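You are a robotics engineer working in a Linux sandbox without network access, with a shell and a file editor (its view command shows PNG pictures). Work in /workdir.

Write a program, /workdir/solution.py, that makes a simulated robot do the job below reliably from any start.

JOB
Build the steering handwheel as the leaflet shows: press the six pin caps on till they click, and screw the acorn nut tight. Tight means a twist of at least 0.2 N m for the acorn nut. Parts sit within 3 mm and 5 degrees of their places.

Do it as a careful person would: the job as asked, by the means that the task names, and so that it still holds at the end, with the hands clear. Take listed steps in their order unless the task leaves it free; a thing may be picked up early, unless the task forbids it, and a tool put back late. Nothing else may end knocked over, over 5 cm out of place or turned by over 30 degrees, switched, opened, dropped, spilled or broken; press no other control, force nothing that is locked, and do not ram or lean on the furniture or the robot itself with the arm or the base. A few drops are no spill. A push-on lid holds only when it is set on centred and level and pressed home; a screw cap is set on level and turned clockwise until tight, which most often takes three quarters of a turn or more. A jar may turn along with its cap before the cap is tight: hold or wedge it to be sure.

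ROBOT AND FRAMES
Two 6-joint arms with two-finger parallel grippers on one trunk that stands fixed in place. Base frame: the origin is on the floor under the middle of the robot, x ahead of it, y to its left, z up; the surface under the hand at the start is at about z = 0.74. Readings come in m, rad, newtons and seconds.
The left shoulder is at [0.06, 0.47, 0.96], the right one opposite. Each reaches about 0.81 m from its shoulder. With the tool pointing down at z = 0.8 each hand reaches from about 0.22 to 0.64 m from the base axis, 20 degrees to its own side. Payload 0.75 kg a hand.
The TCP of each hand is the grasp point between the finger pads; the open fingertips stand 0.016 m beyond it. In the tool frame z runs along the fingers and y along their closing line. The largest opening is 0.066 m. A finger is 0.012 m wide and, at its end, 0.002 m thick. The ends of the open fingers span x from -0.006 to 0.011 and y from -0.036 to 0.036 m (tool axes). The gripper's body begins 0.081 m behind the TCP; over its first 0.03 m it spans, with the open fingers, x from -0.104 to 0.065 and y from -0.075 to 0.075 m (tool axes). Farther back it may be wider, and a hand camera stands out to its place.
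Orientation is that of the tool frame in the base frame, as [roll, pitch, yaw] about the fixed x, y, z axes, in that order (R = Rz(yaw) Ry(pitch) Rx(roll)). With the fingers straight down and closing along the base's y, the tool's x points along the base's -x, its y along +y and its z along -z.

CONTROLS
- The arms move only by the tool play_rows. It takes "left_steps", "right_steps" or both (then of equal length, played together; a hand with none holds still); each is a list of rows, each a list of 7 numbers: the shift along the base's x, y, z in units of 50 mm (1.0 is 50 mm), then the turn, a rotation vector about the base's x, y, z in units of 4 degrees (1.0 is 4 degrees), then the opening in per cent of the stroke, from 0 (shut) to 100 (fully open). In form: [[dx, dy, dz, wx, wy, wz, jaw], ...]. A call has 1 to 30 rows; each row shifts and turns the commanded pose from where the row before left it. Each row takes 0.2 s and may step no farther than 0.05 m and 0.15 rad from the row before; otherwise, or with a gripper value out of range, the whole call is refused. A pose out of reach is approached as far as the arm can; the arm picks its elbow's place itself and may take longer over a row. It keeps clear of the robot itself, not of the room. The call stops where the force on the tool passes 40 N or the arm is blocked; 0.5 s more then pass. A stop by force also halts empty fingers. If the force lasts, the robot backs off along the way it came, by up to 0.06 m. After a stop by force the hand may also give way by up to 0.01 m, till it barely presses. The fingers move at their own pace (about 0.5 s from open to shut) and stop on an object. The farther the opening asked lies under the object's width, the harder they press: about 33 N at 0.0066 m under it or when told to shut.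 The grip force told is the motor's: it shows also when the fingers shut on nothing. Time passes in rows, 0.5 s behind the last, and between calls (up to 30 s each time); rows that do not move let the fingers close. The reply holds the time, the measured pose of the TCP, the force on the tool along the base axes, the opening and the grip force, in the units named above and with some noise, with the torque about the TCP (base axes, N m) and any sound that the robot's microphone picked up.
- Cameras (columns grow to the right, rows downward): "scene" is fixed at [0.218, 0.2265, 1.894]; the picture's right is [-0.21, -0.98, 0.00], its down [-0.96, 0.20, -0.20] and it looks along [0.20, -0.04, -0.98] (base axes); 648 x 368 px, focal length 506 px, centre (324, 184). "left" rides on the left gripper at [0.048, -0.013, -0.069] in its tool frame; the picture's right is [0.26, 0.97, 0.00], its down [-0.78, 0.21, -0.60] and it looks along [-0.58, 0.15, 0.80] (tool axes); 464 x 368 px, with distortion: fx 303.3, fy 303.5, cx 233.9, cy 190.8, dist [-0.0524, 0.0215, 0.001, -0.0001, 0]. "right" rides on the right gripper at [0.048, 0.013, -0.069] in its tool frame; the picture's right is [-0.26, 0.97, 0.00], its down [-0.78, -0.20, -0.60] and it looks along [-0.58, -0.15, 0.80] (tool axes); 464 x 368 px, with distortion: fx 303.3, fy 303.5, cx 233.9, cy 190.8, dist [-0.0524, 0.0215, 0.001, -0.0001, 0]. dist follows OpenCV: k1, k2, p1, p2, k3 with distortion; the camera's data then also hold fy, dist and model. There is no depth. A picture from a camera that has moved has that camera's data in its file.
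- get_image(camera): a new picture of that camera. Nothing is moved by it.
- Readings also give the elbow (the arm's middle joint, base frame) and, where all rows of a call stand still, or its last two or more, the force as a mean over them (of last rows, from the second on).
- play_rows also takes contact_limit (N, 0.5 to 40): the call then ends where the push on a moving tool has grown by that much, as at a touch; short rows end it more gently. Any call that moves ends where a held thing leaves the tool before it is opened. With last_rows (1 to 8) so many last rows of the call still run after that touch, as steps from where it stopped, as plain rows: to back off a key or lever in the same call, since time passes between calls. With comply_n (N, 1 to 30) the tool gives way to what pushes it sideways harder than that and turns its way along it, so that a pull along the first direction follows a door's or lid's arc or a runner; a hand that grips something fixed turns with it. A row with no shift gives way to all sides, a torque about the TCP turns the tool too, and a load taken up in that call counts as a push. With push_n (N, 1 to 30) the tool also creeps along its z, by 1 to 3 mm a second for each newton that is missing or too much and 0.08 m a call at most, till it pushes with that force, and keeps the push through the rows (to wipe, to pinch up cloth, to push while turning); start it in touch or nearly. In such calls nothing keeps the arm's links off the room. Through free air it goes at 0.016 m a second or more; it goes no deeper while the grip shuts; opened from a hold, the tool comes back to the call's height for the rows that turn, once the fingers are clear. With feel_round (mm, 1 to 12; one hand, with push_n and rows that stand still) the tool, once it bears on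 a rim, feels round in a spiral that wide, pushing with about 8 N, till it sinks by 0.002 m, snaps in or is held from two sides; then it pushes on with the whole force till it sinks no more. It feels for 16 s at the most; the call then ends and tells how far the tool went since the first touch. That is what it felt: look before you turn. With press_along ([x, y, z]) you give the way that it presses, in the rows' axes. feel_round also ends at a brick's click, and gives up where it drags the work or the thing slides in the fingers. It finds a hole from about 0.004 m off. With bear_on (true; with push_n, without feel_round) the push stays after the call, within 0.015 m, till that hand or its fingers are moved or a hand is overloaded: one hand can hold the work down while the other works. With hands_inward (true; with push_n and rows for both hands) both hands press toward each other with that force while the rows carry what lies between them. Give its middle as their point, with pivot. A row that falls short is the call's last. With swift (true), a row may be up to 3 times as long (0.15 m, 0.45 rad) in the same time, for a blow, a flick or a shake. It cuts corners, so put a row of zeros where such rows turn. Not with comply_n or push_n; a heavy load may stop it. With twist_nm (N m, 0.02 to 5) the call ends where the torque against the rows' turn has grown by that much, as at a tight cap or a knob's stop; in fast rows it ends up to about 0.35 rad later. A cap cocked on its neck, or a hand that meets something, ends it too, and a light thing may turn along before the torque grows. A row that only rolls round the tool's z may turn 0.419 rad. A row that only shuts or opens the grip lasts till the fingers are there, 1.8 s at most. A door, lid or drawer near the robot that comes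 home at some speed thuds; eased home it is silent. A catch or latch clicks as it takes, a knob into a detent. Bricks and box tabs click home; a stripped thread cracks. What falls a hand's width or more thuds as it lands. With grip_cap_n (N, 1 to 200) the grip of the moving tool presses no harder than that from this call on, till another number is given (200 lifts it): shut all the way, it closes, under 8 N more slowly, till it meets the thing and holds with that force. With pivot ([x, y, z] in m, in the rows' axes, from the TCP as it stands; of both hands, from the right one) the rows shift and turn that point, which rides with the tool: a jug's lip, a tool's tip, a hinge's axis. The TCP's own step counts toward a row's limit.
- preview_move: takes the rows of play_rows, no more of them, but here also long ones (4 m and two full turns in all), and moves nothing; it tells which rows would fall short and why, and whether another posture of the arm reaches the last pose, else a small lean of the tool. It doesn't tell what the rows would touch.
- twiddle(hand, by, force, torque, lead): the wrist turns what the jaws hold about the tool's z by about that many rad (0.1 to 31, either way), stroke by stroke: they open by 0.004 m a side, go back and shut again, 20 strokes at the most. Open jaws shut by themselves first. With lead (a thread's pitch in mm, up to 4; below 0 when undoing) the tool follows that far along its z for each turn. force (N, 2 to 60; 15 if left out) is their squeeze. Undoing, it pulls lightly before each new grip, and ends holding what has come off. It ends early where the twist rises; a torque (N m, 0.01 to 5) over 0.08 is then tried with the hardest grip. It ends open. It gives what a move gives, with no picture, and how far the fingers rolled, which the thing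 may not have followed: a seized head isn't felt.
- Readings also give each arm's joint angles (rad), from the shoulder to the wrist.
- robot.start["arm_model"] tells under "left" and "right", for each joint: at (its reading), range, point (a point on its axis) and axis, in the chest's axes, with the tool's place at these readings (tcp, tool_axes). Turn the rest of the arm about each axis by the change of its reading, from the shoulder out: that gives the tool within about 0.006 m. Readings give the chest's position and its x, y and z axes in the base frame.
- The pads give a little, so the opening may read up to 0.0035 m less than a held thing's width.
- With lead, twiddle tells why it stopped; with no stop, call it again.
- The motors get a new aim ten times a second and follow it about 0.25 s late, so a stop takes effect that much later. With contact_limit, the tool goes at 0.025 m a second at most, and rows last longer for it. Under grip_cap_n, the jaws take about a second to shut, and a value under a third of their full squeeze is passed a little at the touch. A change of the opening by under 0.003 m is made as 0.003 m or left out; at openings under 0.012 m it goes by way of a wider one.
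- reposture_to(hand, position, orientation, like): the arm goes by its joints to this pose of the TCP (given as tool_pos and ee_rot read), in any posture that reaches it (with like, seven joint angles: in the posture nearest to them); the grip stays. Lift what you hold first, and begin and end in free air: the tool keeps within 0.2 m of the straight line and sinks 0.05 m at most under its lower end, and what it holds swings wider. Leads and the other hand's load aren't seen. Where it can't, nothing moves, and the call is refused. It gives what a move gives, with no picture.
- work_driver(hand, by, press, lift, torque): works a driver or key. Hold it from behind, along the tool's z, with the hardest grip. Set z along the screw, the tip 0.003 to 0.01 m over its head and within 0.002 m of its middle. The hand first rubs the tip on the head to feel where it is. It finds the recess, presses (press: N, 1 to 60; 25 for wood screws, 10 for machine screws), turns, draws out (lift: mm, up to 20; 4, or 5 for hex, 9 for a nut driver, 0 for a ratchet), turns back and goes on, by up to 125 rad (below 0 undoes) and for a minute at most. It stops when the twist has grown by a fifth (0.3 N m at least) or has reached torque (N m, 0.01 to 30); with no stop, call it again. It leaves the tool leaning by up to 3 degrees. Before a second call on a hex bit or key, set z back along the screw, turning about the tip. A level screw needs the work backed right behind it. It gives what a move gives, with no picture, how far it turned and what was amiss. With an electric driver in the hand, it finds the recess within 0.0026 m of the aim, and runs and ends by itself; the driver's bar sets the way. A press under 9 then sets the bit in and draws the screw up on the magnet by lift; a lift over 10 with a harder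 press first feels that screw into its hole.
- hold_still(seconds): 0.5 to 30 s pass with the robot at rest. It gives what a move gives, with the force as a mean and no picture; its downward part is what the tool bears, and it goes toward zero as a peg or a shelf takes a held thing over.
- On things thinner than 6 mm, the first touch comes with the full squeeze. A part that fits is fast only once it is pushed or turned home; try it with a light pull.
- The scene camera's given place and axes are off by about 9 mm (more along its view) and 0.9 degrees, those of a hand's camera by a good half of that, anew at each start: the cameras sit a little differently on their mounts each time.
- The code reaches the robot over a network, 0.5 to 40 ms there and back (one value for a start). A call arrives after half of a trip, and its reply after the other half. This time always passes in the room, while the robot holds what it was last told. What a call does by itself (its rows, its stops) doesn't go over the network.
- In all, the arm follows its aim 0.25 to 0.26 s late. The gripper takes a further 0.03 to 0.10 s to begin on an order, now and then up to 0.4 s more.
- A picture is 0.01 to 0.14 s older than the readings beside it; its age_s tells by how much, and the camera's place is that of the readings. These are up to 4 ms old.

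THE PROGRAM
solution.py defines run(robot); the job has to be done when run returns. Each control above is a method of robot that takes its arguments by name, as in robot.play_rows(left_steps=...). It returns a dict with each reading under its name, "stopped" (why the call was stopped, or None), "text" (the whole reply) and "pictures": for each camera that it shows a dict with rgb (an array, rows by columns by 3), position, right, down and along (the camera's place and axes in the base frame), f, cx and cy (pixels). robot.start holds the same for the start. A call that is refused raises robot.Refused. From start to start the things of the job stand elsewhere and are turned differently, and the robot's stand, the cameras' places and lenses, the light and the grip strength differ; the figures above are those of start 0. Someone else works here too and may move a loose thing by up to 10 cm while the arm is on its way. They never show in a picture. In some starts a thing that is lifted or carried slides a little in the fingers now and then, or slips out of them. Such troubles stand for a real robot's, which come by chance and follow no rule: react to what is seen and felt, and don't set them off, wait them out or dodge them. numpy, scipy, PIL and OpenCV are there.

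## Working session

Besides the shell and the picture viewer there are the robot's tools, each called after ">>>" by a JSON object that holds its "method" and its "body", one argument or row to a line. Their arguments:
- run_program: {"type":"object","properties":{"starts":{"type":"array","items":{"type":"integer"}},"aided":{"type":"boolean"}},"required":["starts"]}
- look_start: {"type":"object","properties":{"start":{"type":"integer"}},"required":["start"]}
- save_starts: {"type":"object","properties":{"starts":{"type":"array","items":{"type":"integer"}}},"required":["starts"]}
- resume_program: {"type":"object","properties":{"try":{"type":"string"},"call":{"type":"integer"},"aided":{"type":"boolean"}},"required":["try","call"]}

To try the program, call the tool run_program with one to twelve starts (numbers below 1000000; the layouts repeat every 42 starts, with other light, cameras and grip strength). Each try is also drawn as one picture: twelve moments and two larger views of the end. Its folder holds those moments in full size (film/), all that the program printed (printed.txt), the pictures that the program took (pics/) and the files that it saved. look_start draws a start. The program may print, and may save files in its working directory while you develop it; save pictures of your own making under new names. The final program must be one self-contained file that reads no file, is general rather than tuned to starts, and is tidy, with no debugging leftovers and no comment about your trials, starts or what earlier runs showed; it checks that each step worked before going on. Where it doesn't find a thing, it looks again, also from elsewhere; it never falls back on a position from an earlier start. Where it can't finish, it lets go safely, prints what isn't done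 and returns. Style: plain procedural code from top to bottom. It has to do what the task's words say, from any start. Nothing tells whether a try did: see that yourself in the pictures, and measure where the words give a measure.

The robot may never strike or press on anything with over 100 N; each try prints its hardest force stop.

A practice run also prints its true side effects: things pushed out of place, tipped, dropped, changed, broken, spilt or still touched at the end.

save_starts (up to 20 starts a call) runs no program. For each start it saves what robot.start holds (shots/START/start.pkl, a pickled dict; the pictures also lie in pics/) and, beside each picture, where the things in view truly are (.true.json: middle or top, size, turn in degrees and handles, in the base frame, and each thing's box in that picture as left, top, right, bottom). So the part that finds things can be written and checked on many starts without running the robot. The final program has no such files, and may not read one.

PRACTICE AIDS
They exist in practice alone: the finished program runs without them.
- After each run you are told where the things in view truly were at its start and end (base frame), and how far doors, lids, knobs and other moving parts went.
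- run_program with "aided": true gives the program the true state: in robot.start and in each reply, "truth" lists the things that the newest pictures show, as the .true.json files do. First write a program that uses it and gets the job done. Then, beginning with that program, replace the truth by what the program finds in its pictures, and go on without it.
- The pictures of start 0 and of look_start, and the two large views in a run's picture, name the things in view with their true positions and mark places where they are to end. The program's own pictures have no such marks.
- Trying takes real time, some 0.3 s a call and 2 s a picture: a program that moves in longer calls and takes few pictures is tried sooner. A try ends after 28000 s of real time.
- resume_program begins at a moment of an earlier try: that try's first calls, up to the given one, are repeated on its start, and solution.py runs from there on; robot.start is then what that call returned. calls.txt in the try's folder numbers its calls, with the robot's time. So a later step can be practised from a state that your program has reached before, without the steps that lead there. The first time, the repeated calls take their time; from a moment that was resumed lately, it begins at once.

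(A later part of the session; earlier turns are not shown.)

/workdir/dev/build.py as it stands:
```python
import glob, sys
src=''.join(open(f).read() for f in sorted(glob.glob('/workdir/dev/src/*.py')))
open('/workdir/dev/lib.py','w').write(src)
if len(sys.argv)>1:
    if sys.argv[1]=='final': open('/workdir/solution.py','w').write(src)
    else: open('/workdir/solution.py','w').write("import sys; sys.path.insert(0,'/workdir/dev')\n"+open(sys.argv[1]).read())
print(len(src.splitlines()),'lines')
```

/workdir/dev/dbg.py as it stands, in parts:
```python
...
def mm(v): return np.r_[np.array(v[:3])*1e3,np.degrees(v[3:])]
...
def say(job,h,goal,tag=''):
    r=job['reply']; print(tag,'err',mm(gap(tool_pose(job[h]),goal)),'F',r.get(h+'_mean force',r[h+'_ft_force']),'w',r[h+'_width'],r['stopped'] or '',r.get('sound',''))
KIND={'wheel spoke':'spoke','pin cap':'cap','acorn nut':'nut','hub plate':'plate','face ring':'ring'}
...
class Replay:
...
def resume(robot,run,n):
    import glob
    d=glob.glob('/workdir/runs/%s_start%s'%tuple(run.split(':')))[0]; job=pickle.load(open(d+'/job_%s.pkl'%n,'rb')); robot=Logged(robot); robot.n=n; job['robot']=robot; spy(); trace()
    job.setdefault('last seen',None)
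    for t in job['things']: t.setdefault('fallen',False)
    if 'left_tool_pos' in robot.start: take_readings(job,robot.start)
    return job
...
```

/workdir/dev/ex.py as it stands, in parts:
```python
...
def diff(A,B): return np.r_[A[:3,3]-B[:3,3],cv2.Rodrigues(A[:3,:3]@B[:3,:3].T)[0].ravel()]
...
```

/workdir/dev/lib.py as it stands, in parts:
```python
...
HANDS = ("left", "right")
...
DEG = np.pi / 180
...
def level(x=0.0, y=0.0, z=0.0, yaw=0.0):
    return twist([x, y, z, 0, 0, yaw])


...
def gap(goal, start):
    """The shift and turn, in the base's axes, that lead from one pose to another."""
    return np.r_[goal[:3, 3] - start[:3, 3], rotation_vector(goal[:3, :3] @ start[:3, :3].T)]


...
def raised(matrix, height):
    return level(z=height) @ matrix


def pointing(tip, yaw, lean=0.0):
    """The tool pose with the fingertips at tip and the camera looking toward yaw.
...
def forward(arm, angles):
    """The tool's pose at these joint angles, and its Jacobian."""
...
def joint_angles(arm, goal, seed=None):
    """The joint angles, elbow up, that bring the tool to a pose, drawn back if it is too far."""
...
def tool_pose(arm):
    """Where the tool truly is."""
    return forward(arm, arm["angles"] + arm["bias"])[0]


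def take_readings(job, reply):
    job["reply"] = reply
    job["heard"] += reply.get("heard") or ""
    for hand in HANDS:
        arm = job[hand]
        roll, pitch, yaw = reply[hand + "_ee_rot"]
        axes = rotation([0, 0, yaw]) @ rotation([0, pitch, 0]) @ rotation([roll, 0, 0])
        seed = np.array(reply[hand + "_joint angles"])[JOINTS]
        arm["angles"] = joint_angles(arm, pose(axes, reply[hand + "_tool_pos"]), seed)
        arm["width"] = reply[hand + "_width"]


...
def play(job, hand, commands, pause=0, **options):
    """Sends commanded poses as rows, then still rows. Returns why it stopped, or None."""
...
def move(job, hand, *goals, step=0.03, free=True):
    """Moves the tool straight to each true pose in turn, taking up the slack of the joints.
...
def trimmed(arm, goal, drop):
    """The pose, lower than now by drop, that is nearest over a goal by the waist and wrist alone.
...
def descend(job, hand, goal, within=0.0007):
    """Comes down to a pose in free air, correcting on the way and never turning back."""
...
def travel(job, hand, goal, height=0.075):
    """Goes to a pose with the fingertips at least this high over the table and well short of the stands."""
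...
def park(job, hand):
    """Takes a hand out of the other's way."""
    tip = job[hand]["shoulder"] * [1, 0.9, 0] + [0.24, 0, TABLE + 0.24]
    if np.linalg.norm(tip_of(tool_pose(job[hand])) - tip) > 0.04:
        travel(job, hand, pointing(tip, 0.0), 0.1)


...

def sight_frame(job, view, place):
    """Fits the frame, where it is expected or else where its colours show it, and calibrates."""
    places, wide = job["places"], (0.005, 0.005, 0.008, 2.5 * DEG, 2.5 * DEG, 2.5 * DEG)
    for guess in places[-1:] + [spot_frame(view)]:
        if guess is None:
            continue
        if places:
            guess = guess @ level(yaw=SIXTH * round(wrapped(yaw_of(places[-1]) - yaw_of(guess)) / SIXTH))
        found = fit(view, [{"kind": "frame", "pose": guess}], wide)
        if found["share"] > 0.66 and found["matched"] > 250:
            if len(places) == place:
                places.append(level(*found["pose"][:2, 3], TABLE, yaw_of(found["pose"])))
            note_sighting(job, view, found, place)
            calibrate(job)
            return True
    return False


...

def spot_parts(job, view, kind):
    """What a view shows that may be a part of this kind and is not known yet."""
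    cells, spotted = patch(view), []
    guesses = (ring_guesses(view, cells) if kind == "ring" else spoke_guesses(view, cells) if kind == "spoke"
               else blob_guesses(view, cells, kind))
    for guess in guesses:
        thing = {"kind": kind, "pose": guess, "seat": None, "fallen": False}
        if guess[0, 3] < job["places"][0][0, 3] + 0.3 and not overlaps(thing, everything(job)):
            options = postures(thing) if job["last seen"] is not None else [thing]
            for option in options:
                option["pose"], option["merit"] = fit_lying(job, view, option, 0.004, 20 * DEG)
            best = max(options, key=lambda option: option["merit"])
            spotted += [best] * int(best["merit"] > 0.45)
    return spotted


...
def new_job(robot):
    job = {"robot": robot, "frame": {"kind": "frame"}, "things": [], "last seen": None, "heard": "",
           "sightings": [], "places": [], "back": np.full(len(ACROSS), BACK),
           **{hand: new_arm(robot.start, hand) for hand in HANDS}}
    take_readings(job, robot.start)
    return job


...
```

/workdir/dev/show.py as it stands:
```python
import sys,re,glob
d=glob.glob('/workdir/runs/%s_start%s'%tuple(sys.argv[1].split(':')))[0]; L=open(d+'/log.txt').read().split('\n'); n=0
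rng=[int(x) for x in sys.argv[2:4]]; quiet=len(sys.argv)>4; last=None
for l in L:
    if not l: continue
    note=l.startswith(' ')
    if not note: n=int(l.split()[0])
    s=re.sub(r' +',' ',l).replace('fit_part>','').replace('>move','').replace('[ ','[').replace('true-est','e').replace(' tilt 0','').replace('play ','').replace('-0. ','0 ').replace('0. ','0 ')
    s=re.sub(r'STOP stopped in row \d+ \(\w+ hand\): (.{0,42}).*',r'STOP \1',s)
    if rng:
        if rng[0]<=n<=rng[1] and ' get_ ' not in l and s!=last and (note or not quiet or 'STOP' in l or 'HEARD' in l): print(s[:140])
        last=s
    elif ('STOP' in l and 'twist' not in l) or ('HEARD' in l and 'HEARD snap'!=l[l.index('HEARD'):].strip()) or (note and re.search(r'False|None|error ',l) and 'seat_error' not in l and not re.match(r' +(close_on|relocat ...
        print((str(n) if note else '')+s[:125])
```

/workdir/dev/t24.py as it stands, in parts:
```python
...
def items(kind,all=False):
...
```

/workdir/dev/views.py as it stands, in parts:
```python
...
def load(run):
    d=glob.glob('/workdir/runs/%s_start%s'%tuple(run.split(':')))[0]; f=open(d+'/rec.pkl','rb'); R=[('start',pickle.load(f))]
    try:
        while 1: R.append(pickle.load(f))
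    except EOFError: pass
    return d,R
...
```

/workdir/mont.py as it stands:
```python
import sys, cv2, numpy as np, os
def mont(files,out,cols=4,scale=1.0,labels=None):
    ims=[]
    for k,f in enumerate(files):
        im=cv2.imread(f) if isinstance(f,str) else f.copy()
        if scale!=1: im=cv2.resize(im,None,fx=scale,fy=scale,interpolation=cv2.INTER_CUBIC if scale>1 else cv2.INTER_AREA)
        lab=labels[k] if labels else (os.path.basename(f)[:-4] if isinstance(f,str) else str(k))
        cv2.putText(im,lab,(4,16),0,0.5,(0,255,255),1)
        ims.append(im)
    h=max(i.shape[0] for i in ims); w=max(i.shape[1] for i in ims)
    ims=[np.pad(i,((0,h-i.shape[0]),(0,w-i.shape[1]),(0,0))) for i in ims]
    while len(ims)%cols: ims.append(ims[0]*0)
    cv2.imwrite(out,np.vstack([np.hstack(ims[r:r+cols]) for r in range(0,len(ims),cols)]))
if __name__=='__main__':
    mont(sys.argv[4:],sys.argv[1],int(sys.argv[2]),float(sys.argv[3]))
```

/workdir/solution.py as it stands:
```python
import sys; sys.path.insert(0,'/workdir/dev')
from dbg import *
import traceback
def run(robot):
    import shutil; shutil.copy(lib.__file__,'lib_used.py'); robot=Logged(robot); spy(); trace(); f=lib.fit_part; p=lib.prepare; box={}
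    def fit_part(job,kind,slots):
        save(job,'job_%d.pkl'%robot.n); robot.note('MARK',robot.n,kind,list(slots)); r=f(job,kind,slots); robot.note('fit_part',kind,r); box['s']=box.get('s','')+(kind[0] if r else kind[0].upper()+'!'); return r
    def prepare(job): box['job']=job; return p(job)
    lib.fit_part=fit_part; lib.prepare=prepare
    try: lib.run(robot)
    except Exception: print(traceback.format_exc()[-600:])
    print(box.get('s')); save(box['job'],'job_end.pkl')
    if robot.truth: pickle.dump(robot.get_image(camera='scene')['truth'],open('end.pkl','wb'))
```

View /tmp/m.png

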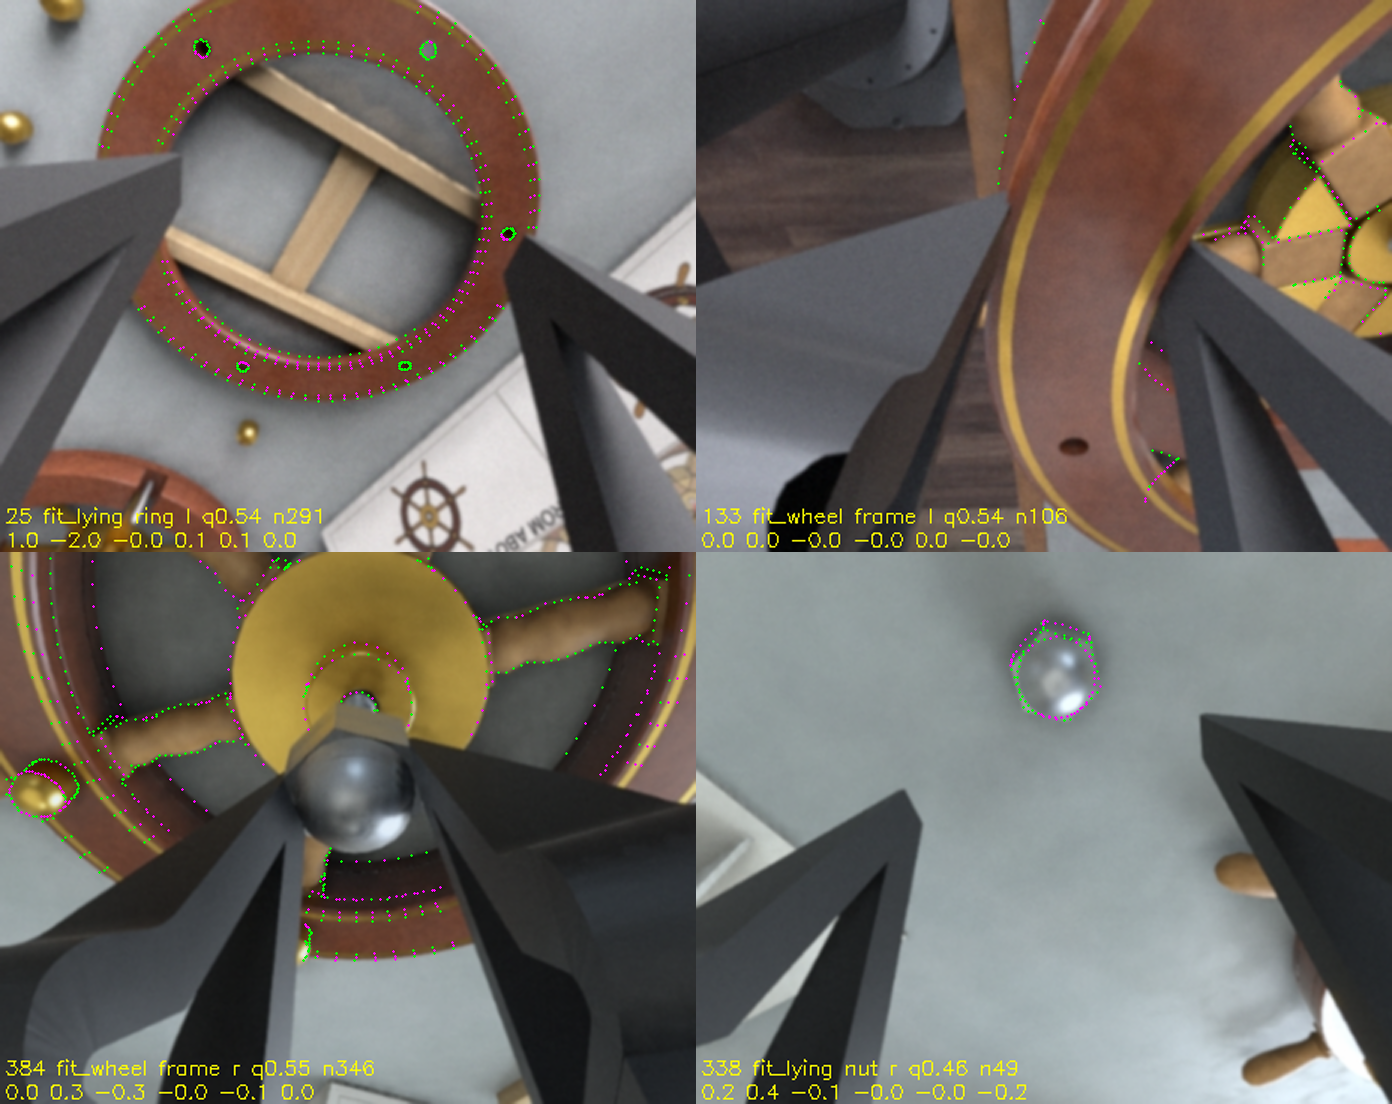

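```bash
cd /workdir/dev; cat > t53.py <<'E'
"""replays a run and keeps every tracking fit (view, group, spread, others)"""
from dbg import *
import copy
def collect(run):
    d='/workdir/runs/%s_start%s'%tuple(run.split(':')); robot=Replay(d); out=[]; f0=lib.fit; views={}
    def ff(view,group,spread,others=()):
        r=f0(view,group,spread,others); who=[sys._getframe(k).f_code.co_name for k in (1,2,3)]
        if 'spot_parts' not in who and not group[0].get('fallen') and who[0]!='sight_frame':
            key=id(view); v=views.setdefault(key,(view,{k:(x.astype(np.float16) if k=='image' else x) for k,x in view.items() if k in('image','lens','pose','open','tool','width','hand')}))[1]
            slim=lambda g:[{'kind':t['kind'],'pose':t['pose'].copy(),'fallen':t.get('fallen',False)} for t in g]
            out.append(dict(n=robot.n,who=who,view=v,group=slim(group),others=slim(others),spread=spread,r=r,truth=robot.truth))
        return r
    lib.fit=ff
    try: lib.run(robot)
    except (EOFError,AssertionError) as e: print('ended',repr(e))
    lib.fit=f0; pickle.dump(out,open('/tmp/fits_%s.pkl'%run.replace(':','_'),'wb')); print(run,robot.n,len(out),flush=True)
for run in sys.argv[1:]: collect(run)
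E
export OMP_NUM_THREADS=1 OPENBLAS_NUM_THREADS=1; cmp lib.py ../runs/029_start46/lib_used.py; time (python t53.py 029:46 029:47 029:48 & python t53.py 029:49 029:50 029:51; wait)
```

```text
The handwheel is built.
029:46 1447 254
The handwheel is built.
029:49 1417 261
The handwheel is built.
029:47 1249 222
The handwheel is not finished: not found: ring
029:48 302 14
The handwheel is built.
029:50 1241 220
The handwheel is built.
029:51 1359 210
real	9m8.776s
user	15m57.135s
sys	0m3.826s
```

```bash
cd /workdir; python dev/show.py 029:46 585 644 q | cut -c1-100 | tail -32; echo; python dev/show.py 029:47 675 728 q | cut -c1-100 | grep -v track_wheel | tail -24
```

```text
 track_held True #184 q0.87 n90 d[0 0 -0.1 -0.1 -0.1 0.1] e [-3 -5 -1] yaw -1
 track_wheel True #186 q0.66 n245 d[0 0 0 0 0.1 0 ] e [-3 -6 0] yaw -1
 height_over [-0.1 -0.3 36.7 -0.4 0 0.3]
 height_over [-0.4 -0.8 33. -0.5 0.2 -0.1]
 height_over [0.1 -1. 31.1 -0.7 0.2 0 ]
 height_over [0.4 -2. 17.3 -0.9 0.1 -0.2]
 track_held True #187 q0.88 n92 d[0 0 0.1 -0.1 -0.3 0.1] e [-3 -6 0] yaw -0 tilt 1
 track_wheel True #189 q0.66 n298 d[0 0 0 0 0.1 0 ] e [-4 -6 -1] yaw -1
 track_held True #190 q0.87 n93 d[0 0 -0.1 -0.1 0 0 ] e [-3 -5 0] yaw -1
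 track_wheel True #191 q0.69 n254 d[0.1 -0.4 -0.8 0 0.1 0.1] e [-4 -6 0] yaw -1
 height_over [-0.7 0.8 35.9 -0.1 0.2 0 ]
 height_over [0.7 -1.6 34.2 -0.7 -0.1 0.2]
 height_over [0.9 -1.9 32.2 -0.7 0.1 0.2]
 height_over [1.3 -2.9 17.5 -1. 0 0.3]
 track_held True #192 q0.88 n93 d[0 0 -0.1 -0.1 -1.1 0.1] e [-3 -5 0] yaw -0 tilt 1
 track_wheel True #194 q0.66 n293 d[0 0 0 0 0.1 0 ] e [-4 -6 0] yaw -1
 track_held True #195 q0.88 n94 d[0 0 0 -0.1 -0.1 0.1] e [-2 -5 0] yaw -1
 track_wheel True #197 q0.67 n237 d[0 0 0 0 0 -0.] e [-4 -6 0] yaw -1
 height_over [0.4 0.4 35.6 -0.2 0 0.3]
 height_over [1.1 0.7 33.4 0.1 -0.2 -0.2]
 height_over [0.4 -0.2 31.5 -0.2 -0.1 -0.2]
 height_over [0.6 -0.5 15.8 -0.3 -0.1 0 ]
 track_held True #198 q0.88 n94 d[0 0 0 -0.1 0.2 -0.1] e [-3 -6 -1] yaw -0 tilt 1
 track_wheel True #200 q0.65 n256 d[0 0 0 0 0.1 0 ] e [-3 -6 0] yaw -1
 track_held True #201 q0.86 n92 d[0 0 0 0 0 0.] e [-3 -6 -1] yaw -1 tilt 1
 track_wheel True #203 q0.68 n245 d[0 0 0 0 0.1 0 ] e [-4 -7 0] yaw -1
 height_over [-0.7 0.2 38. -0.5 -0.1 0.1]
 height_over [-0.4 -0.9 35.3 -0.7 -0.1 0 ]
 height_over [-0.3 -0.9 35.2 -0.7 -0.1 0.2]
 thread_on False

 height_over [-0.9 0.4 12.6 -0.3 0.2 0 ]
 height_over [-2.5 -0.9 8.6 -0.7 0.5 0 ]
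 track_held True #170 q1.00 n26 d[-0.2 0 0.3 0 -0.9 0 ] e [2 0 0] yaw -0 tilt 2
 track_held True #172 q0.96 n26 d[0 0 0.1 0 -0.1 0 ] e [2 0 1] yaw -0 tilt 2
 height_over [-1.3 0 12.3 -0.4 0.4 0 ]
 height_over [-1.7 -3.4 9.5 -1.2 0.5 0.3]
 height_over [-1.8 -3.2 8.2 -1.2 0.5 0.3]
 height_over [-1.8 -3.1 8.2 -1.2 0.5 0.1]
 track_held True #174 q1.00 n27 d[0 0.1 0.2 0 -0.6 0 ] e [1 0 0] yaw 0 tilt 1
 track_held True #176 q0.96 n26 d[-0.1 0.1 0 0 -0.1 0 ] e [2 -1 1] yaw -0 tilt 1
 height_over [-2.1 0.4 12.6 -0.2 0 0 ]
 height_over [-2.9 0.3 8.3 -0.3 0.4 0.2]
 height_over [-2.9 0.2 8.1 -0.4 0.4 0.1]
 track_held True #178 q1.00 n26 d[-0.1 0.1 0.2 0 -0.7 0 ] e [2 -1 0] yaw -0 tilt 1
 track_held True #181 q0.96 n25 d[0 0 0 0 0 0.] e [2 0 0] yaw -0 tilt 1
 height_over [1.5 0 9.8 0.1 -0.2 0.2]
 height_over [-0.9 -1.2 9. -0.4 0.1 -0.1]
 height_over [-1.8 -2.4 7.7 -0.7 0.4 -0.1]
 height_over [-1.8 -2.4 7.7 -0.7 0.5 0 ]
 thread_on False
```

```bash
cd /workdir; python dev/show.py 029:46 578 610 | grep -v "track_" | sed 's/thread_on>*//; s/ w1[0-9]..//; s/ [0-9]*s r / /' | tr '\n' ';' | cut -c1-1500; echo; echo; python dev/show.py 029:47 675 728 | grep -v "track_" | sed 's/thread_on>*//; s/ w1[0-9]..//; s/ [0-9]*s [lr] / /; s/height_over/H/' | tr '\n' ';' | cut -c1-2300
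```

```text
578 descend p[355 -31 818] F[0 0 0];579 descend p[356 -32 815] F[-1 -1 -1];580 descend p[357 -30 815] F[0 0 0];581 descend p[355 -29 815] F[-1 -1 0];582 descend p[355 -29 815] F[0 -1 -1];583 descend p[356 -28 815] F[1 1 0];584 descend p[355 -31 815] F[-2 -2 0];586 descend p[357 -29 814] F[1 0 0];587 descend p[356 -30 811] F[-1 0 1];588 descend p[355 -32 810] F[0 -1 0];589 descend p[355 -33 808] F[-1 -2 0];590 descend p[355 -30 808] F[-2 -2 0];591 descend p[356 -31 808] F[-1 -1 0]; height_over [-0.1 -0.3 36.7 -0.4 0 0.3];592  p[356 -30 804] F[-1 0 0]; height_over [-0.4 -0.8 33. -0.5 0.2 -0.1];593  p[356 -30 802] F[-1 0 1]; height_over [0.1 -1. 31.1 -0.7 0.2 0 ];594  p[356 -29 788] F[-3 -4 10]; height_over [0.4 -2. 17.3 -0.9 0.1 -0.2];595  p[357 -29 826] F[1 1 -2];597  p[355 -29 825] F[-1 -3 0];598 descend p[357 -27 822] F[1 0 1];599 descend p[357 -30 820] F[1 0 1];600 descend p[356 -30 817] F[0 0 0];601 descend p[356 -30 816] F[-2 -2 0];602 descend p[357 -30 815] F[0 -1 1];604 descend p[357 -28 814] F[1 1 0];605 descend p[354 -29 809] F[0 -1 0];606 descend p[356 -31 808] F[-1 -2 2];607 descend p[356 -31 808] F[-1 -1 1];608 descend p[356 -31 808] F[-2 -2 0];609 descend p[357 -30 807] F[0 0 0];610 descend p[356 -31 807] F[-1 -2 1]; height_over [-0.7 0.8 35.9 -0.1 0.2 0 ];


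675 descend p[418 57 806] F[-1 2 1]; H [-0.9 0.4 12.6 -0.3 0.2 0 ];676  p[419 55 802] F[0 1 10]; H [-2.5 -0.9 8.6 -0.7 0.5 0 ];677  p[419 54 822] F[1 -2 -1];679  p[417 55 820] F[2 -2 0];680 descend p[419 57 818] F[1 -1 1];681 descend p[419 57 818] F[0 0 1];682 descend p[419 57 817] F[0 -1 0];683 descend p[419 58 813] F[-1 2 0];684 descend p[419 58 812] F[-2 2 1];685 descend p[420 56 812] F[1 0 1];686 descend p[418 58 812] F[-1 2 0];688 descend p[420 56 810] F[0 0 0];689 descend p[418 58 807] F[0 0 1];690 descend p[418 58 807] F[-1 1 0];691 descend p[418 58 807] F[-1 2 0];692 descend p[419 57 807] F[-1 1 1]; H [-1.3 0 12.3 -0.4 0.4 0 ];693  p[422 56 804] F[1 0 1]; H [-1.7 -3.4 9.5 -1.2 0.5 0.3];694  p[422 56 803] F[-2 2 3]; H [-1.8 -3.2 8.2 -1.2 0.5 0.3];695  p[422 56 803] F[2 0 7]; H [-1.8 -3.1 8.2 -1.2 0.5 0.1];696  p[423 54 825] F[0 0 -2];698  p[420 55 823] F[0 0 -1];699 descend p[418 57 820] F[0 0 1];700 descend p[418 57 815] F[0 0 1];701 descend p[419 57 815] F[0 0 0];702 descend p[418 56 814] F[-1 0 1];703 descend p[418 56 814] F[0 0 0];705 descend p[419 56 811] F[0 0 1];706 descend p[419 57 807] F[-2 1 0];707 descend p[418 56 807] F[0 0 1]; H [-2.1 0.4 12.6 -0.2 0 0 ];708  p[418 56 803] F[1 0 1]; H [-2.9 0.3 8.3 -0.3 0.4 0.2];709  p[418 56 803] F[-2 1 6]; H [-2.9 0.2 8.1 -0.4 0.4 0.1];710  p[418 56 824] F[0 -1 -2];712  p[420 55 826] F[0 1 0];713 descend p[420 59 816] F[1 0 1];714 descend p[419 59 815] F[-3 4 0];715 descend p[420 58 815] F[-1 1 0];717 descend p[420 56 812] F[0 0 1];718 descend p[420 57 809] F[-2 0 0];719 descend p[421 58 808] F[1 0 2];720 descend p[419 56 807] F[0 0 0];721 descend p[419 57 807] F[0 -1 0];722 descend p[420 58 805] F[0 0 1];723 descend p[420 59 805] F[-2 2 0]; H [1.5 0 9.8 0.1 -0.2 0.2];724  p[421 56 804] F[0 0 1]; H [-0.9 -1.2 9. -0.4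 0.1 -0.1];725  p[422 55 803] F[1 0 6]; H [-1.8 -2.4 7.7 -0.7 0.4 -0.1];726  p[422 55 803] F[-1 1 5]; H [-1.8 -2.4 7.7 -0.7 0.5 0 ];727  p[422 54 826] F[0 -1 -2];  False;728 put_down>carry>travel p[422 54 837] F[0 0 -2];
```

```bash
cd /workdir/dev; cat > t54.py <<'E'
"""replays a run and keeps the joint angles wanted, commanded and reached in every move"""
from dbg import *
def collect(run):
    d='/workdir/runs/%s_start%s'%tuple(run.split(':')); robot=Replay(d); out=[]; m0=lib.move; box={}
    def mv(job,hand,*goals,**k):
        arm=job[hand]; box['job']=job; x=dict(hand=hand,who=[sys._getframe(i).f_code.co_name for i in (1,2)],before=arm['angles'].copy(),slack0=arm['slack'].copy(),droop=arm['droop'].copy(),cmd0=arm['command'].copy(),
            want=joint_angles(arm,goals[-1])-arm['bias'],free=k.get('free',True),held=arm['held'] and arm['held']['kind'],jaw=arm['jaw'],width=arm['width'])
        r=m0(job,hand,*goals,**k)
        x.update(n=robot.n,after=arm['angles'].copy(),slack=arm['slack'].copy(),cmd=arm['command'].copy(),F=job['reply'][hand+'_ft_force'],stop=r,q7=job['reply'][hand+'_joint angles']); out.append(x); return r
    lib.move=mv
    try: lib.run(robot)
    except (EOFError,AssertionError) as e: print('ended',repr(e))
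    lib.move=m0; job=box['job']; pickle.dump((out,{h:job[h] for h in HANDS}),open('/tmp/moves_%s.pkl'%run.replace(':','_'),'wb'))
for run in sys.argv[1:]: collect(run)
E
export OMP_NUM_THREADS=1 OPENBLAS_NUM_THREADS=1; time (python t54.py 029:46 029:47 & python t54.py 029:49 029:51; wait)
cat > t55.py <<'E'
from dbg import *
M,A=pickle.load(open('/tmp/moves_029_%s.pkl'%sys.argv[1],'rb')); a,b=map(int,sys.argv[2:4])
for x in M:
    if a<=x['n']<=b:
        arm=A[x['hand']]; c=joint_angles(arm,x['cmd'],x['after']); c0=joint_angles(arm,x['cmd0'],x['before']); f=lambda v:' '.join('%5.2f'%t for t in np.degrees(v)[:5])
        print(x['n'],'want',f(x['want']-x['before']),'| dcmd',f(c-c0),'| got',f(x['after']-x['before']),'| lag',f(c-x['after']))
E
python t55.py 47 680 695;python t55.py 47 713 726
```

```text
The handwheel is built.
The handwheel is built.
The handwheel is built.
The handwheel is built.
680 want -0.31  0.31  0.17  0.08 -0.43 | dcmd -0.31  0.65  0.20  0.09 -0.55 | got -0.35  0.03  0.39  0.12 -0.47 | lag -0.94 -0.07  0.34  1.65 -0.97
681 want  0.04  0.19  0.10 -0.04 -0.36 | dcmd  0.15  0.17  0.12 -0.15 -0.37 | got  0.00 -0.05  0.13 -0.02 -0.35 | lag -0.79  0.16  0.33  1.52 -0.99
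682 want  0.04  0.17  0.10 -0.01 -0.15 | dcmd  0.13  0.17  0.11 -0.05 -0.16 | got -0.01  0.02  0.24 -0.02 -0.31 | lag -0.65  0.30  0.20  1.49 -0.84
683 want  0.05  0.14  0.07  0.01 -0.15 | dcmd  0.05  0.13  0.08  0.06 -0.16 | got -0.02  0.30  0.14  0.02 -0.11 | lag -0.58  0.13  0.14  1.53 -0.89
684 want  0.07 -0.00  0.00 -0.00 -0.28 | dcmd  0.07  0.00  0.00 -0.01 -0.28 | got  0.02  0.05 -0.00 -0.05  0.00 | lag -0.53  0.07  0.14  1.57 -1.17
685 want  0.05 -0.00  0.00  0.04 -0.31 | dcmd  0.05  0.00  0.00  0.16 -0.32 | got  0.01  0.09 -0.10  0.08 -0.54 | lag -0.49 -0.01  0.25  1.66 -0.95
686 want  0.04 -0.00  0.00 -0.04  0.31 | dcmd  0.04 -0.01  0.00 -0.16  0.52 | got -0.02  0.00 -0.01  0.14  0.56 | lag -0.43 -0.02  0.25  1.35 -0.99
688 want  0.02  0.30  0.14 -0.04 -0.69 | dcmd  0.02  0.30  0.16 -0.15 -0.91 | got  0.07  0.27  0.02 -0.18 -0.80 | lag -0.47  0.01  0.39  1.38 -1.10
689 want -0.05  0.14  0.06  0.13  0.09 | dcmd -0.17  0.14  0.06  0.37  0.31 | got -0.05 -0.13  0.71  0.17 -0.48 | lag -0.60  0.28 -0.26  1.58 -0.31
690 want  0.00 -0.00  0.00 -0.02 -0.20 | dcmd  0.00  0.00  0.00 -0.09 -0.41 | got  0.01  0.01 -0.00  0.01  0.01 | lag -0.60  0.27 -0.26  1.49 -0.73
691 want -0.00 -0.00  0.00 -0.03 -0.22 | dcmd -0.02  0.00 -0.00 -0.12 -0.22 | got  0.01  0.12 -0.21 -0.05  0.24 | lag -0.63  0.15 -0.04  1.42 -1.19
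692 want -0.02 -0.00  0.00  0.02 -0.22 | dcmd -0.06  0.00 -0.00  0.07 -0.22 | got -0.04 -0.01  0.09  0.17 -0.37 | lag -0.65  0.17 -0.14  1.32 -1.04
693 want  0.02  0.55  0.20 -0.15 -0.74 | dcmd  0.08  0.53  0.24 -0.27 -0.76 | got -0.01  0.30  0.01 -0.35 -1.08 | lag -0.56  0.40  0.09  1.40 -0.72
694 want  0.03  0.53  0.18  0.21  0.13 | dcmd  0.07  0.26  0.01  0.24 -0.02 | got  0.01  0.13  0.01  0.04 -0.10 | lag -0.50  0.53  0.09  1.61 -0.64
695 want  0.02  0.47  0.15  0.17  0.20 | dcmd  0.04  0.07 -0.02 -0.00 -0.03 | got -0.00  0.01 -0.03  0.01  0.03 | lag -0.45  0.58  0.10  1.60 -0.70
713 want -0.11  0.57  0.33 -0.09 -0.46 | dcmd -0.11  0.56  0.55 -0.33 -0.46 | got -0.21  0.69  0.54 -0.20 -0.59 | lag -0.72  0.18  0.13  1.50 -0.71
714 want  0.09 -0.00  0.00  0.12 -0.27 | dcmd  0.30 -0.00  0.01  0.36 -0.29 | got -0.03  0.09  0.06  0.37 -0.07 | lag -0.39  0.09  0.08  1.49 -0.93
715 want  0.13 -0.00  0.00 -0.25 -0.36 | dcmd  0.13 -0.00  0.01 -0.49 -0.38 | got  0.19  0.07 -0.08 -0.43 -0.22 | lag -0.46  0.02  0.17  1.44 -1.10
717 want -0.04  0.44  0.20  0.20 -0.71 | dcmd -0.13  0.43  0.22  0.46 -0.71 | got -0.03  0.22  0.10  0.40 -0.71 | lag -0.56  0.23  0.29  1.49 -1.09
718 want -0.01  0.29  0.13 -0.20 -0.10 | dcmd -0.04  0.28  0.14 -0.45 -0.11 | got -0.01  0.45 -0.09 -0.04  0.00 | lag -0.58  0.06  0.52  1.08 -1.20
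719 want  0.00  0.08  0.03 -0.16 -0.01 | dcmd  0.01  0.08  0.04 -0.17 -0.01 | got -0.00  0.01  0.11 -0.65 -0.27 | lag -0.57  0.12  0.44  1.57 -0.95
720 want  0.00 -0.00  0.00  0.49  0.19 | dcmd  0.02  0.00 -0.00  0.72  0.40 | got  0.03  0.05  0.06  0.77 -0.03 | lag -0.59  0.08  0.38  1.53 -0.51
721 want -0.03 -0.00  0.00 -0.28  0.09 | dcmd -0.10 -0.00 -0.01 -0.52  0.09 | got -0.00 -0.02  0.13 -0.12  0.14 | lag -0.69  0.10  0.24  1.12 -0.56
722 want -0.03 -0.00  0.00 -0.16 -0.23 | dcmd -0.05  0.00 -0.00 -0.15 -0.44 | got -0.11  0.17 -0.06 -0.12  0.02 | lag -0.64 -0.07  0.29  1.10 -1.01
723 want  0.08 -0.00  0.00 -0.03 -0.30 | dcmd  0.28 -0.00  0.01 -0.03 -0.31 | got -0.02 -0.04  0.17 -0.17 -0.30 | lag -0.34 -0.03  0.13  1.24 -1.03
724 want  0.10  0.33  0.12  0.16 -0.68 | dcmd  0.10  0.32  0.14  0.41 -0.69 | got  0.13  0.11 -0.03  0.07 -0.63 | lag -0.36  0.19  0.30  1.58 -1.09
725 want -0.03  0.49  0.16  0.09 -0.29 | dcmd -0.07  0.25  0.03  0.01 -0.25 | got  0.01  0.12  0.05  0.03 -0.58 | lag -0.44  0.33  0.28  1.56 -0.75
726 want -0.04  0.43  0.14  0.06  0.20 | dcmd -0.09  0.05  0.03  0.00  0.11 | got -0.03 -0.05  0.11  0.11 -0.13 | lag -0.49  0.43  0.20  1.45 -0.51
real	6m44.406s
user	11m52.269s
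sys	0m1.470s
```

```bash
cd /workdir; cat > dev/p15.py <<'E'
from dbg import *
def run(robot):
    job=new_job(robot); h='left'; arm=job[h]; park(job,'right'); arm['jaw']=0
    tip=np.array([.418,.057,.86]); G=pointing(tip,2.0); travel(job,h,raised(G,.03)); move(job,h,G)
    def P(): return gap(tool_pose(arm),G)[:3]*1e3
    def rep(tag,L): L=np.array(L); print(tag,'mean',L.mean(0).round(2),'sd',L.std(0).round(2),'diff sd',np.diff(L,axis=0).std(0).round(2))
    for n in (1,5):
        L=[]
        for i in range(14): play(job,h,[],pause=n); L.append(P())
        rep('still %d'%n,L)
    L=[]
    for i in range(8): take_readings(job,robot.hold_still(seconds=.5)); L.append(P())
    rep('hold',L)
    L=[]
    for i in range(12): play(job,h,[],pause=1,contact_limit=10); L.append(P())
    rep('limit',L)
    for tag,step,pause,opt in (('1row',.01,0,{}),('2rows',.003,0,{}),('8rows',.0008,0,{}),('2+3',.003,3,{}),('limit',.003,0,{'contact_limit':20})):
        L=[]; move(job,h,raised(G,.085)); move(job,h,raised(G,.07))
        for i in range(14):
            t=tool_pose(arm); c=arm['command']; k=int(.005/step)+1
            play(job,h,[raised(c,-.005*(j+1)/k) for j in range(k)],pause=pause,**opt); L.append(gap(tool_pose(arm),t)[:3]*1e3)
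        L=np.array(L); print(tag,'step mean',L.mean(0).round(2),'sd',L.std(0).round(2),'cum sd',np.cumsum(L-L.mean(0),0).std(0).round(2))
E
python dev/build.py dev/p15.py
```

```text
1891 lines
```

>>> {"method": "run_program", "body": {
  "starts": [47],
  "aided": true
}}

```text
start 47: the program ran to its end; ended at 149 s after 131 calls; force stops 0; side effects: none; picture: runs/030_start47/film.png
truly, at the start (base frame, m): wheel frame middle [0.552, 0.022, 0.767], turned 179.0 degrees; wheel spoke middle [0.32, -0.318, 0.749], turned 114.0 degrees; wheel spoke middle [0.403, -0.363, 0.749], turned -89.0 degrees; wheel spoke middle [0.456, -0.345, 0.749], turned -94.0 degrees; wheel spoke middle [0.505, -0.293, 0.749], turned -92.0 degrees; wheel spoke middle [0.558, -0.308, 0.749], turned -88.0 degrees; wheel spoke middle [0.605, -0.351, 0.749], turned -94.0 degrees; face ring middle [0.505, 0.395, 0.758], turned -86.0 degrees; hub plate middle [0.378, -0.164, 0.748], turned 174.0 degrees; pin cap middle [0.391, 0.212, 0.748], turned 98.0 degrees; pin cap middle [0.357, 0.557, 0.748], turned -62.0 degrees; pin cap middle [0.307, 0.435, 0.748], turned 7.0 degrees; pin cap middle [0.476, 0.203, 0.748], turned 107.0 degrees; pin cap middle [0.341, 0.117, 0.748], turned -137.0 degrees; pin cap middle [0.299, 0.097, 0.748], turned 130.0 degrees; acorn nut middle [0.434, 0.202, 0.753], turned -86.0 degrees
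truly, at the end (base frame, m): wheel frame middle [0.552, 0.022, 0.767], turned 179.0 degrees; wheel spoke middle [0.32, -0.318, 0.749], turned 114.0 degrees; wheel spoke middle [0.403, -0.363, 0.749], turned -89.0 degrees; wheel spoke middle [0.456, -0.345, 0.749], turned -94.0 degrees; wheel spoke middle [0.505, -0.293, 0.749], turned -92.0 degrees; wheel spoke middle [0.558, -0.308, 0.749], turned -88.0 degrees; wheel spoke middle [0.605, -0.351, 0.749], turned -94.0 degrees; face ring middle [0.505, 0.395, 0.758], turned -86.0 degrees; hub plate middle [0.378, -0.164, 0.748], turned 174.0 degrees; pin cap middle [0.391, 0.212, 0.748], turned 98.0 degrees; pin cap middle [0.357, 0.557, 0.748], turned -62.0 degrees; pin cap middle [0.307, 0.435, 0.748], turned 7.0 degrees; pin cap middle [0.476, 0.203, 0.748], turned 107.0 degrees; pin cap middle [0.341, 0.117, 0.748], turned -137.0 degrees; pin cap middle [0.299, 0.097, 0.748], turned 130.0 degrees; acorn nut middle [0.434, 0.202, 0.753], turned -86.0 degrees
still 1 mean [ 0.04 -2.21  2.82] sd [0.05 0.15 0.44] diff sd [0.04 0.09 0.05]
still 5 mean [ 0.03 -2.09  5.14] sd [0.05 0.06 0.71] diff sd [0.05 0.05 0.13]
hold mean [-0.05 -1.81  6.24] sd [0.05 0.05 0.13] diff sd [0.05 0.04 0.05]
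limit mean [-0.   -1.72  6.7 ] sd [0.   0.05 0.18] diff sd [0.   0.03 0.05]
1row step mean [-0.12  0.02 -4.01] sd [0.4  0.33 0.82] cum sd [0.4  0.26 0.76]
2rows step mean [ 0.08  0.06 -5.  ] sd [0.33 0.3  1.12] cum sd [0.24 0.21 0.91]
8rows step mean [-0.13  0.04 -3.81] sd [0.38 0.41 1.34] cum sd [0.28 0.28 1.19]
2+3 step mean [-0.04  0.04 -5.03] sd [0.36 0.45 0.89] cum sd [0.25 0.37 0.67]
limit step mean [ 0.02  0.09 -3.99] sd [0.24 0.42 1.15] cum sd [0.2  0.42 1.24]
```

```bash
cd /workdir/dev; cat > t56.py <<'E'
from dbg import *
for s in (46,47,49,51):
    M,A=pickle.load(open('/tmp/moves_029_%d.pkl'%s,'rb'))
    for h in HANDS:
        arm=A[h]; seqs=[]; last=None
        for x in M:
            if x['hand']!=h: continue
            if x['who'][0]=='descend' and not x['stop']:
                c=joint_angles(arm,x['cmd'],x['after']); c0=joint_angles(arm,x['cmd0'],x['before'])
                if last is None or last['who'][0]!='descend' or np.abs(last['after']-x['before']).max()>.01: seqs.append([x['slack0']])
                seqs[-1].append((c-c0,x['after']-x['before'],x['want']-x['before'],forward(arm,x['after'])[1]))
            last=x
        ws=np.arange(0,1.3,.02)*DEG; err=np.zeros((len(ws),6)); N=0; E=[]
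        for q in seqs:
            st=q[0][None]*ws[:,None]
            for dc,got,want,J in q[1:]:
                new=np.clip(st+dc,-ws[:,None],ws[:,None]); pred=st+dc-new; st=new; err+=(pred-got)**2; N+=1; E.append(np.r_[got-want,J[:3]@(got-want)])
        E=np.array(E); print(s,h[0],N,'w',np.degrees(ws[err.argmin(0)]),'res',np.degrees(np.sqrt(err.min(0)/N)),'mine',np.degrees(E[:,:6].std(0)),(E[:,6:].std(0)*1e3))
E
python t56.py; python - <<'E'
import sys; sys.path.insert(0,'/workdir/dev')
from views import *
d,R=load('029:47')
print([R[n][1]['left_joint angles'][2] for n in range(680,696) if R[n][0]!='get_image'])
print([round(R[n][1]['time']-R[n-1][1]['time'],1) for n in range(680,696)])
E
```

```text
46 l 200 w [0.12 1.   0.36 0.1  0.16 0.06] res [0.06 0.13 0.19 0.37 0.28 0.43] mine [0.06 0.14 0.2  0.31 0.29 0.38] [1.01 0.88 1.26]
46 r 363 w [0.16 1.1  0.3  0.1  0.16 0.12] res [0.07 0.16 0.2  0.19 0.28 0.25] mine [0.09 0.17 0.2  0.2  0.28 0.26] [0.97 0.92 1.32]
47 l 197 w [0.14 0.98 0.16 0.12 0.18 0.14] res [0.07 0.15 0.2  0.16 0.26 0.24] mine [0.08 0.16 0.2  0.17 0.27 0.24] [0.79 0.77 1.04]
47 r 223 w [0.12 0.94 0.26 0.12 0.14 0.14] res [0.08 0.15 0.2  0.19 0.28 0.24] mine [0.08 0.15 0.2  0.19 0.28 0.24] [0.79 0.83 1.12]
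49 l 103 w [0.1  1.18 0.48 0.12 0.2  0.14] res [0.09 0.14 0.27 0.24 0.32 0.33] mine [0.09 0.16 0.3  0.24 0.33 0.34] [0.94 0.81 1.43]
49 r 338 w [0.14 0.82 0.38 0.12 0.18 0.16] res [0.08 0.13 0.18 0.22 0.27 0.27] mine [0.09 0.14 0.18 0.22 0.28 0.27] [0.79 0.84 1.04]
51 l 173 w [0.1  1.02 0.5  0.08 0.18 0.1 ] res [0.07 0.15 0.21 0.16 0.31 0.2 ] mine [0.07 0.16 0.21 0.18 0.32 0.21] [0.79 0.85 1.14]
51 r 304 w [0.12 1.14 0.38 0.12 0.16 0.14] res [0.08 0.15 0.2  0.17 0.28 0.22] mine [0.08 0.15 0.21 0.17 0.29 0.22] [0.91 0.89 1.33]
[0.0, 0.0, 0.0, 0.0, 0.0, 0.0, 0.0, 0.0, 0.0, 0.0, 0.0, 0.0, 0.0, 0.0, 0.0]Traceback (most recent call last):
  File "<stdin>", line 5, in <module>
KeyError: 'time'
```

```bash
cd /workdir; cat > dev/p16.py <<'E'
from dbg import *
def run(robot):
    job=new_job(robot); park(job,'right'); rng=np.random.default_rng(0); log=[]; p0=lib.play; tagbox=['']
    def pl(job,hand,commands,pause=0,**o):
        arm=job[hand]; c0,q0=arm['command'],arm['angles']; r=p0(job,hand,commands,pause,**o); log.append((tagbox[0],len(commands),c0,arm['command'],q0,arm['angles'])); return r
    lib.play=pl
    h='left'; arm=job[h]; arm['jaw']=0
    def straight(step): lib.play(job,h,[level(*step)@arm['command']])
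    res={}
    for trial in range(9):
        tip=np.array([rng.uniform(.28,.43),rng.uniform(.03,.1),.84]); G=pointing(tip,rng.uniform(-2,2.5))
        for v in ('trim','straight','int6','int10'):
            tagbox[0]=''; move(job,h,raised(G@level(.004,-.003),.04)); move(job,h,raised(G,.024)); n0=len(log); tagbox[0]=v
            if v in('trim','straight'):
                move(job,h,raised(G,.016),step=.005); descend(job,h,raised(G,.011)); descend(job,h,raised(G,.003)); e0=gap(tool_pose(arm),G)
                if v=='trim': move(job,h,trimmed(arm,G,e0[2]+.001),step=.003)
                else: tagbox[0]='final'; straight([0,0,-e0[2]-.001])
            else:
                gain=int(v[3:])/10
                for i in range(12):
                    e=gap(tool_pose(arm),G)
                    if e[2]<.0005: break
                    straight([-gain*e[0],-gain*e[1],-min(.003,e[2]+.001)])
            res.setdefault(v,[]).append(np.r_[gap(tool_pose(arm),G)[:3]*1e3,len(log)-n0])
    for v,r in res.items(): r=np.array(r); print(v,'lateral',np.sort(np.hypot(r[:,0],r[:,1])).round(1),'z',r[:,2].mean().round(1),r[:,2].std().round(1),'calls',r[:,3].mean().round(1))
    pickle.dump((log,arm),open('moves.pkl','wb'))
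E
python dev/build.py dev/p16.py
```

```text
1891 lines
```

>>> {"method": "run_program", "body": {
  "starts": [47],
  "aided": true
}}

```text
start 47: the program ran to its end; ended at 418 s after 460 calls; force stops 2, the hardest at 52 N; side effects: none; picture: runs/031_start47/film.png
truly, at the start (base frame, m): wheel frame middle [0.552, 0.022, 0.767], turned 179.0 degrees; wheel spoke middle [0.32, -0.318, 0.749], turned 114.0 degrees; wheel spoke middle [0.403, -0.363, 0.749], turned -89.0 degrees; wheel spoke middle [0.456, -0.345, 0.749], turned -94.0 degrees; wheel spoke middle [0.505, -0.293, 0.749], turned -92.0 degrees; wheel spoke middle [0.558, -0.308, 0.749], turned -88.0 degrees; wheel spoke middle [0.605, -0.351, 0.749], turned -94.0 degrees; face ring middle [0.505, 0.395, 0.758], turned -86.0 degrees; hub plate middle [0.378, -0.164, 0.748], turned 174.0 degrees; pin cap middle [0.391, 0.212, 0.748], turned 98.0 degrees; pin cap middle [0.357, 0.557, 0.748], turned -62.0 degrees; pin cap middle [0.307, 0.435, 0.748], turned 7.0 degrees; pin cap middle [0.476, 0.203, 0.748], turned 107.0 degrees; pin cap middle [0.341, 0.117, 0.748], turned -137.0 degrees; pin cap middle [0.299, 0.097, 0.748], turned 130.0 degrees; acorn nut middle [0.434, 0.202, 0.753], turned -86.0 degrees
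truly, at the end (base frame, m): wheel frame middle [0.552, 0.022, 0.767], turned 179.0 degrees; wheel spoke middle [0.32, -0.318, 0.749], turned 114.0 degrees; wheel spoke middle [0.403, -0.363, 0.749], turned -89.0 degrees; wheel spoke middle [0.456, -0.345, 0.749], turned -94.0 degrees; wheel spoke middle [0.505, -0.293, 0.749], turned -92.0 degrees; wheel spoke middle [0.558, -0.308, 0.749], turned -88.0 degrees; wheel spoke middle [0.605, -0.351, 0.749], turned -94.0 degrees; face ring middle [0.505, 0.395, 0.758], turned -86.0 degrees; hub plate middle [0.378, -0.164, 0.748], turned 174.0 degrees; pin cap middle [0.391, 0.212, 0.748], turned 98.0 degrees; pin cap middle [0.357, 0.557, 0.748], turned -62.0 degrees; pin cap middle [0.307, 0.435, 0.748], turned 7.0 degrees; pin cap middle [0.488, 0.221, 0.748], turned 114.0 degrees; pin cap middle [0.341, 0.117, 0.748], turned -137.0 degrees; pin cap middle [0.299, 0.097, 0.748], turned 130.0 degrees; acorn nut middle [0.434, 0.202, 0.753], turned -86.0 degrees
trim lateral [ 0.3  0.3  0.3  0.4  0.6  0.8  1.   7.6 82.6] z -10.2 30.1 calls 11.4
straight lateral [0.3 0.3 0.5 0.7 0.7 1.1 1.2 1.2 6.8] z 0.4 1.5 calls 10.9
int6 lateral [0.1 0.1 0.4 0.4 0.5 0.5 0.7 0.8 0.9] z -0.5 0.6 calls 9.8
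int10 lateral [0.  0.3 0.4 0.5 0.5 0.5 0.8 0.9 0.9] z -0.4 1.2 calls 9.0
```

```bash
cd /workdir/dev; cat > t57.py <<'E'
from dbg import *
log,arm=pickle.load(open('/workdir/runs/031_start47/moves.pkl','rb')); R={}
for i,(tag,n,c0,c1,q0,q1) in enumerate(log):
    t=forward(arm,q1)[0]; d=gap(t,forward(arm,q0)[0]); lag=mm(gap(c1,t))
    if t[2,3]<.835 or np.abs(lag[:3]).max()>25 or np.abs(lag[3:]).max()>6: print(i,tag,n,'p',(t[:3,3]*1e3).round(),'lag',lag.round(),'q',np.degrees(q1).round()) if len(R.setdefault('x',[]))<8 else 0; R['x'].append(0)
    elif tag and np.linalg.norm(d[:3])<.007: R.setdefault(tag,[]).append(mm(d-gap(c1,c0)))
for k,r in R.items():
    if k!='x': print(k,len(r),1.48*np.median(np.abs(r-np.median(r,0)),0),np.std(r,0))
print(np.degrees(arm['limits']).T)
for k in ('int6','int10'):
    S=[]; cur=[]
    for tag,n,c0,c1,q0,q1 in log+[('',)*6]:
        if tag==k: cur.append(forward(arm,q1)[0])
        elif cur: S.append(cur); cur=[]
    print(k,'yaw drift',[round(np.degrees(gap(s[-1],s[0])[5]),1) for s in S])
E
python t57.py; grep -i -m3 "stop" ../runs/031_start47/calls.txt
```

```text
51 trim 5 p [284.  87. 889.] lag [ -9.   8. -38.  -5.   4.  -8.] q [  61.   23.   91.   -3.   66. -175.]
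52 trim 5 p [282.  87. 885.] lag [-11.  11. -53.  -5.   6. -10.] q [  61.   23.   92.   -2.   65. -175.]
53 trim 4 p [280.  86. 882.] lag [-11.  15. -65.  -5.   9. -12.] q [  61.   24.   92.   -2.   65. -175.]
54 trim 4 p [278.  87. 878.] lag [ -8.  18. -73.  -5.  11. -14.] q [  61.   24.   93.   -2.   64. -175.]
55 trim 3 p [277.  87. 873.] lag [ -5.  21. -76.  -6.  13. -16.] q [  61.   24.   93.   -2.   64. -175.]
56 trim 2 p [277.  87. 873.] lag [ -1.  23. -81.  -7.  14. -18.] q [  61.   24.   93.   -2.   64. -175.]
57 trim 2 p [277.  87. 873.] lag [  3.  26. -86.  -8.  16. -20.] q [  61.   24.   93.   -2.   64. -175.]
58 trim 2 p [276.  87. 872.] lag [  7.  29. -90.  -9.  18. -22.] q [  61.   24.   93.   -2.   64. -175.]
trim 64 [0.81 0.91 0.66 0.25 0.17 0.16] [1.07 1.13 1.31 0.26 0.2  0.23]
straight 64 [1.07 0.89 0.8  0.21 0.26 0.28] [1.14 0.89 1.33 0.22 0.22 0.26]
final 8 [0.15 0.37 1.04 0.01 0.03 0.  ] [0.19 0.37 0.93 0.07 0.05 0.06]
int6 78 [0.37 0.4  0.74 0.11 0.1  0.  ] [0.5  0.48 1.01 0.14 0.1  0.04]
int10 76 [0.51 0.44 0.81 0.1  0.07 0.  ] [0.5  0.48 0.98 0.1  0.08 0.06]
[[-175. -104.    2. -175. -105. -175.]
 [ 175.   70.  178.  175.  126.  175.]]
int6 yaw drift [np.float64(-0.0), np.float64(0.2), np.float64(-0.0), np.float64(0.1), np.float64(0.0), np.float64(0.1), np.float64(0.0), np.float64(0.1), np.float64(-0.1)]
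int10 yaw drift [np.float64(0.1), np.float64(-0.0), np.float64(0.0), np.float64(0.0), np.float64(0.6), np.float64(0.0), np.float64(-0.0), np.float64(0.1), np.float64(0.1)]
```

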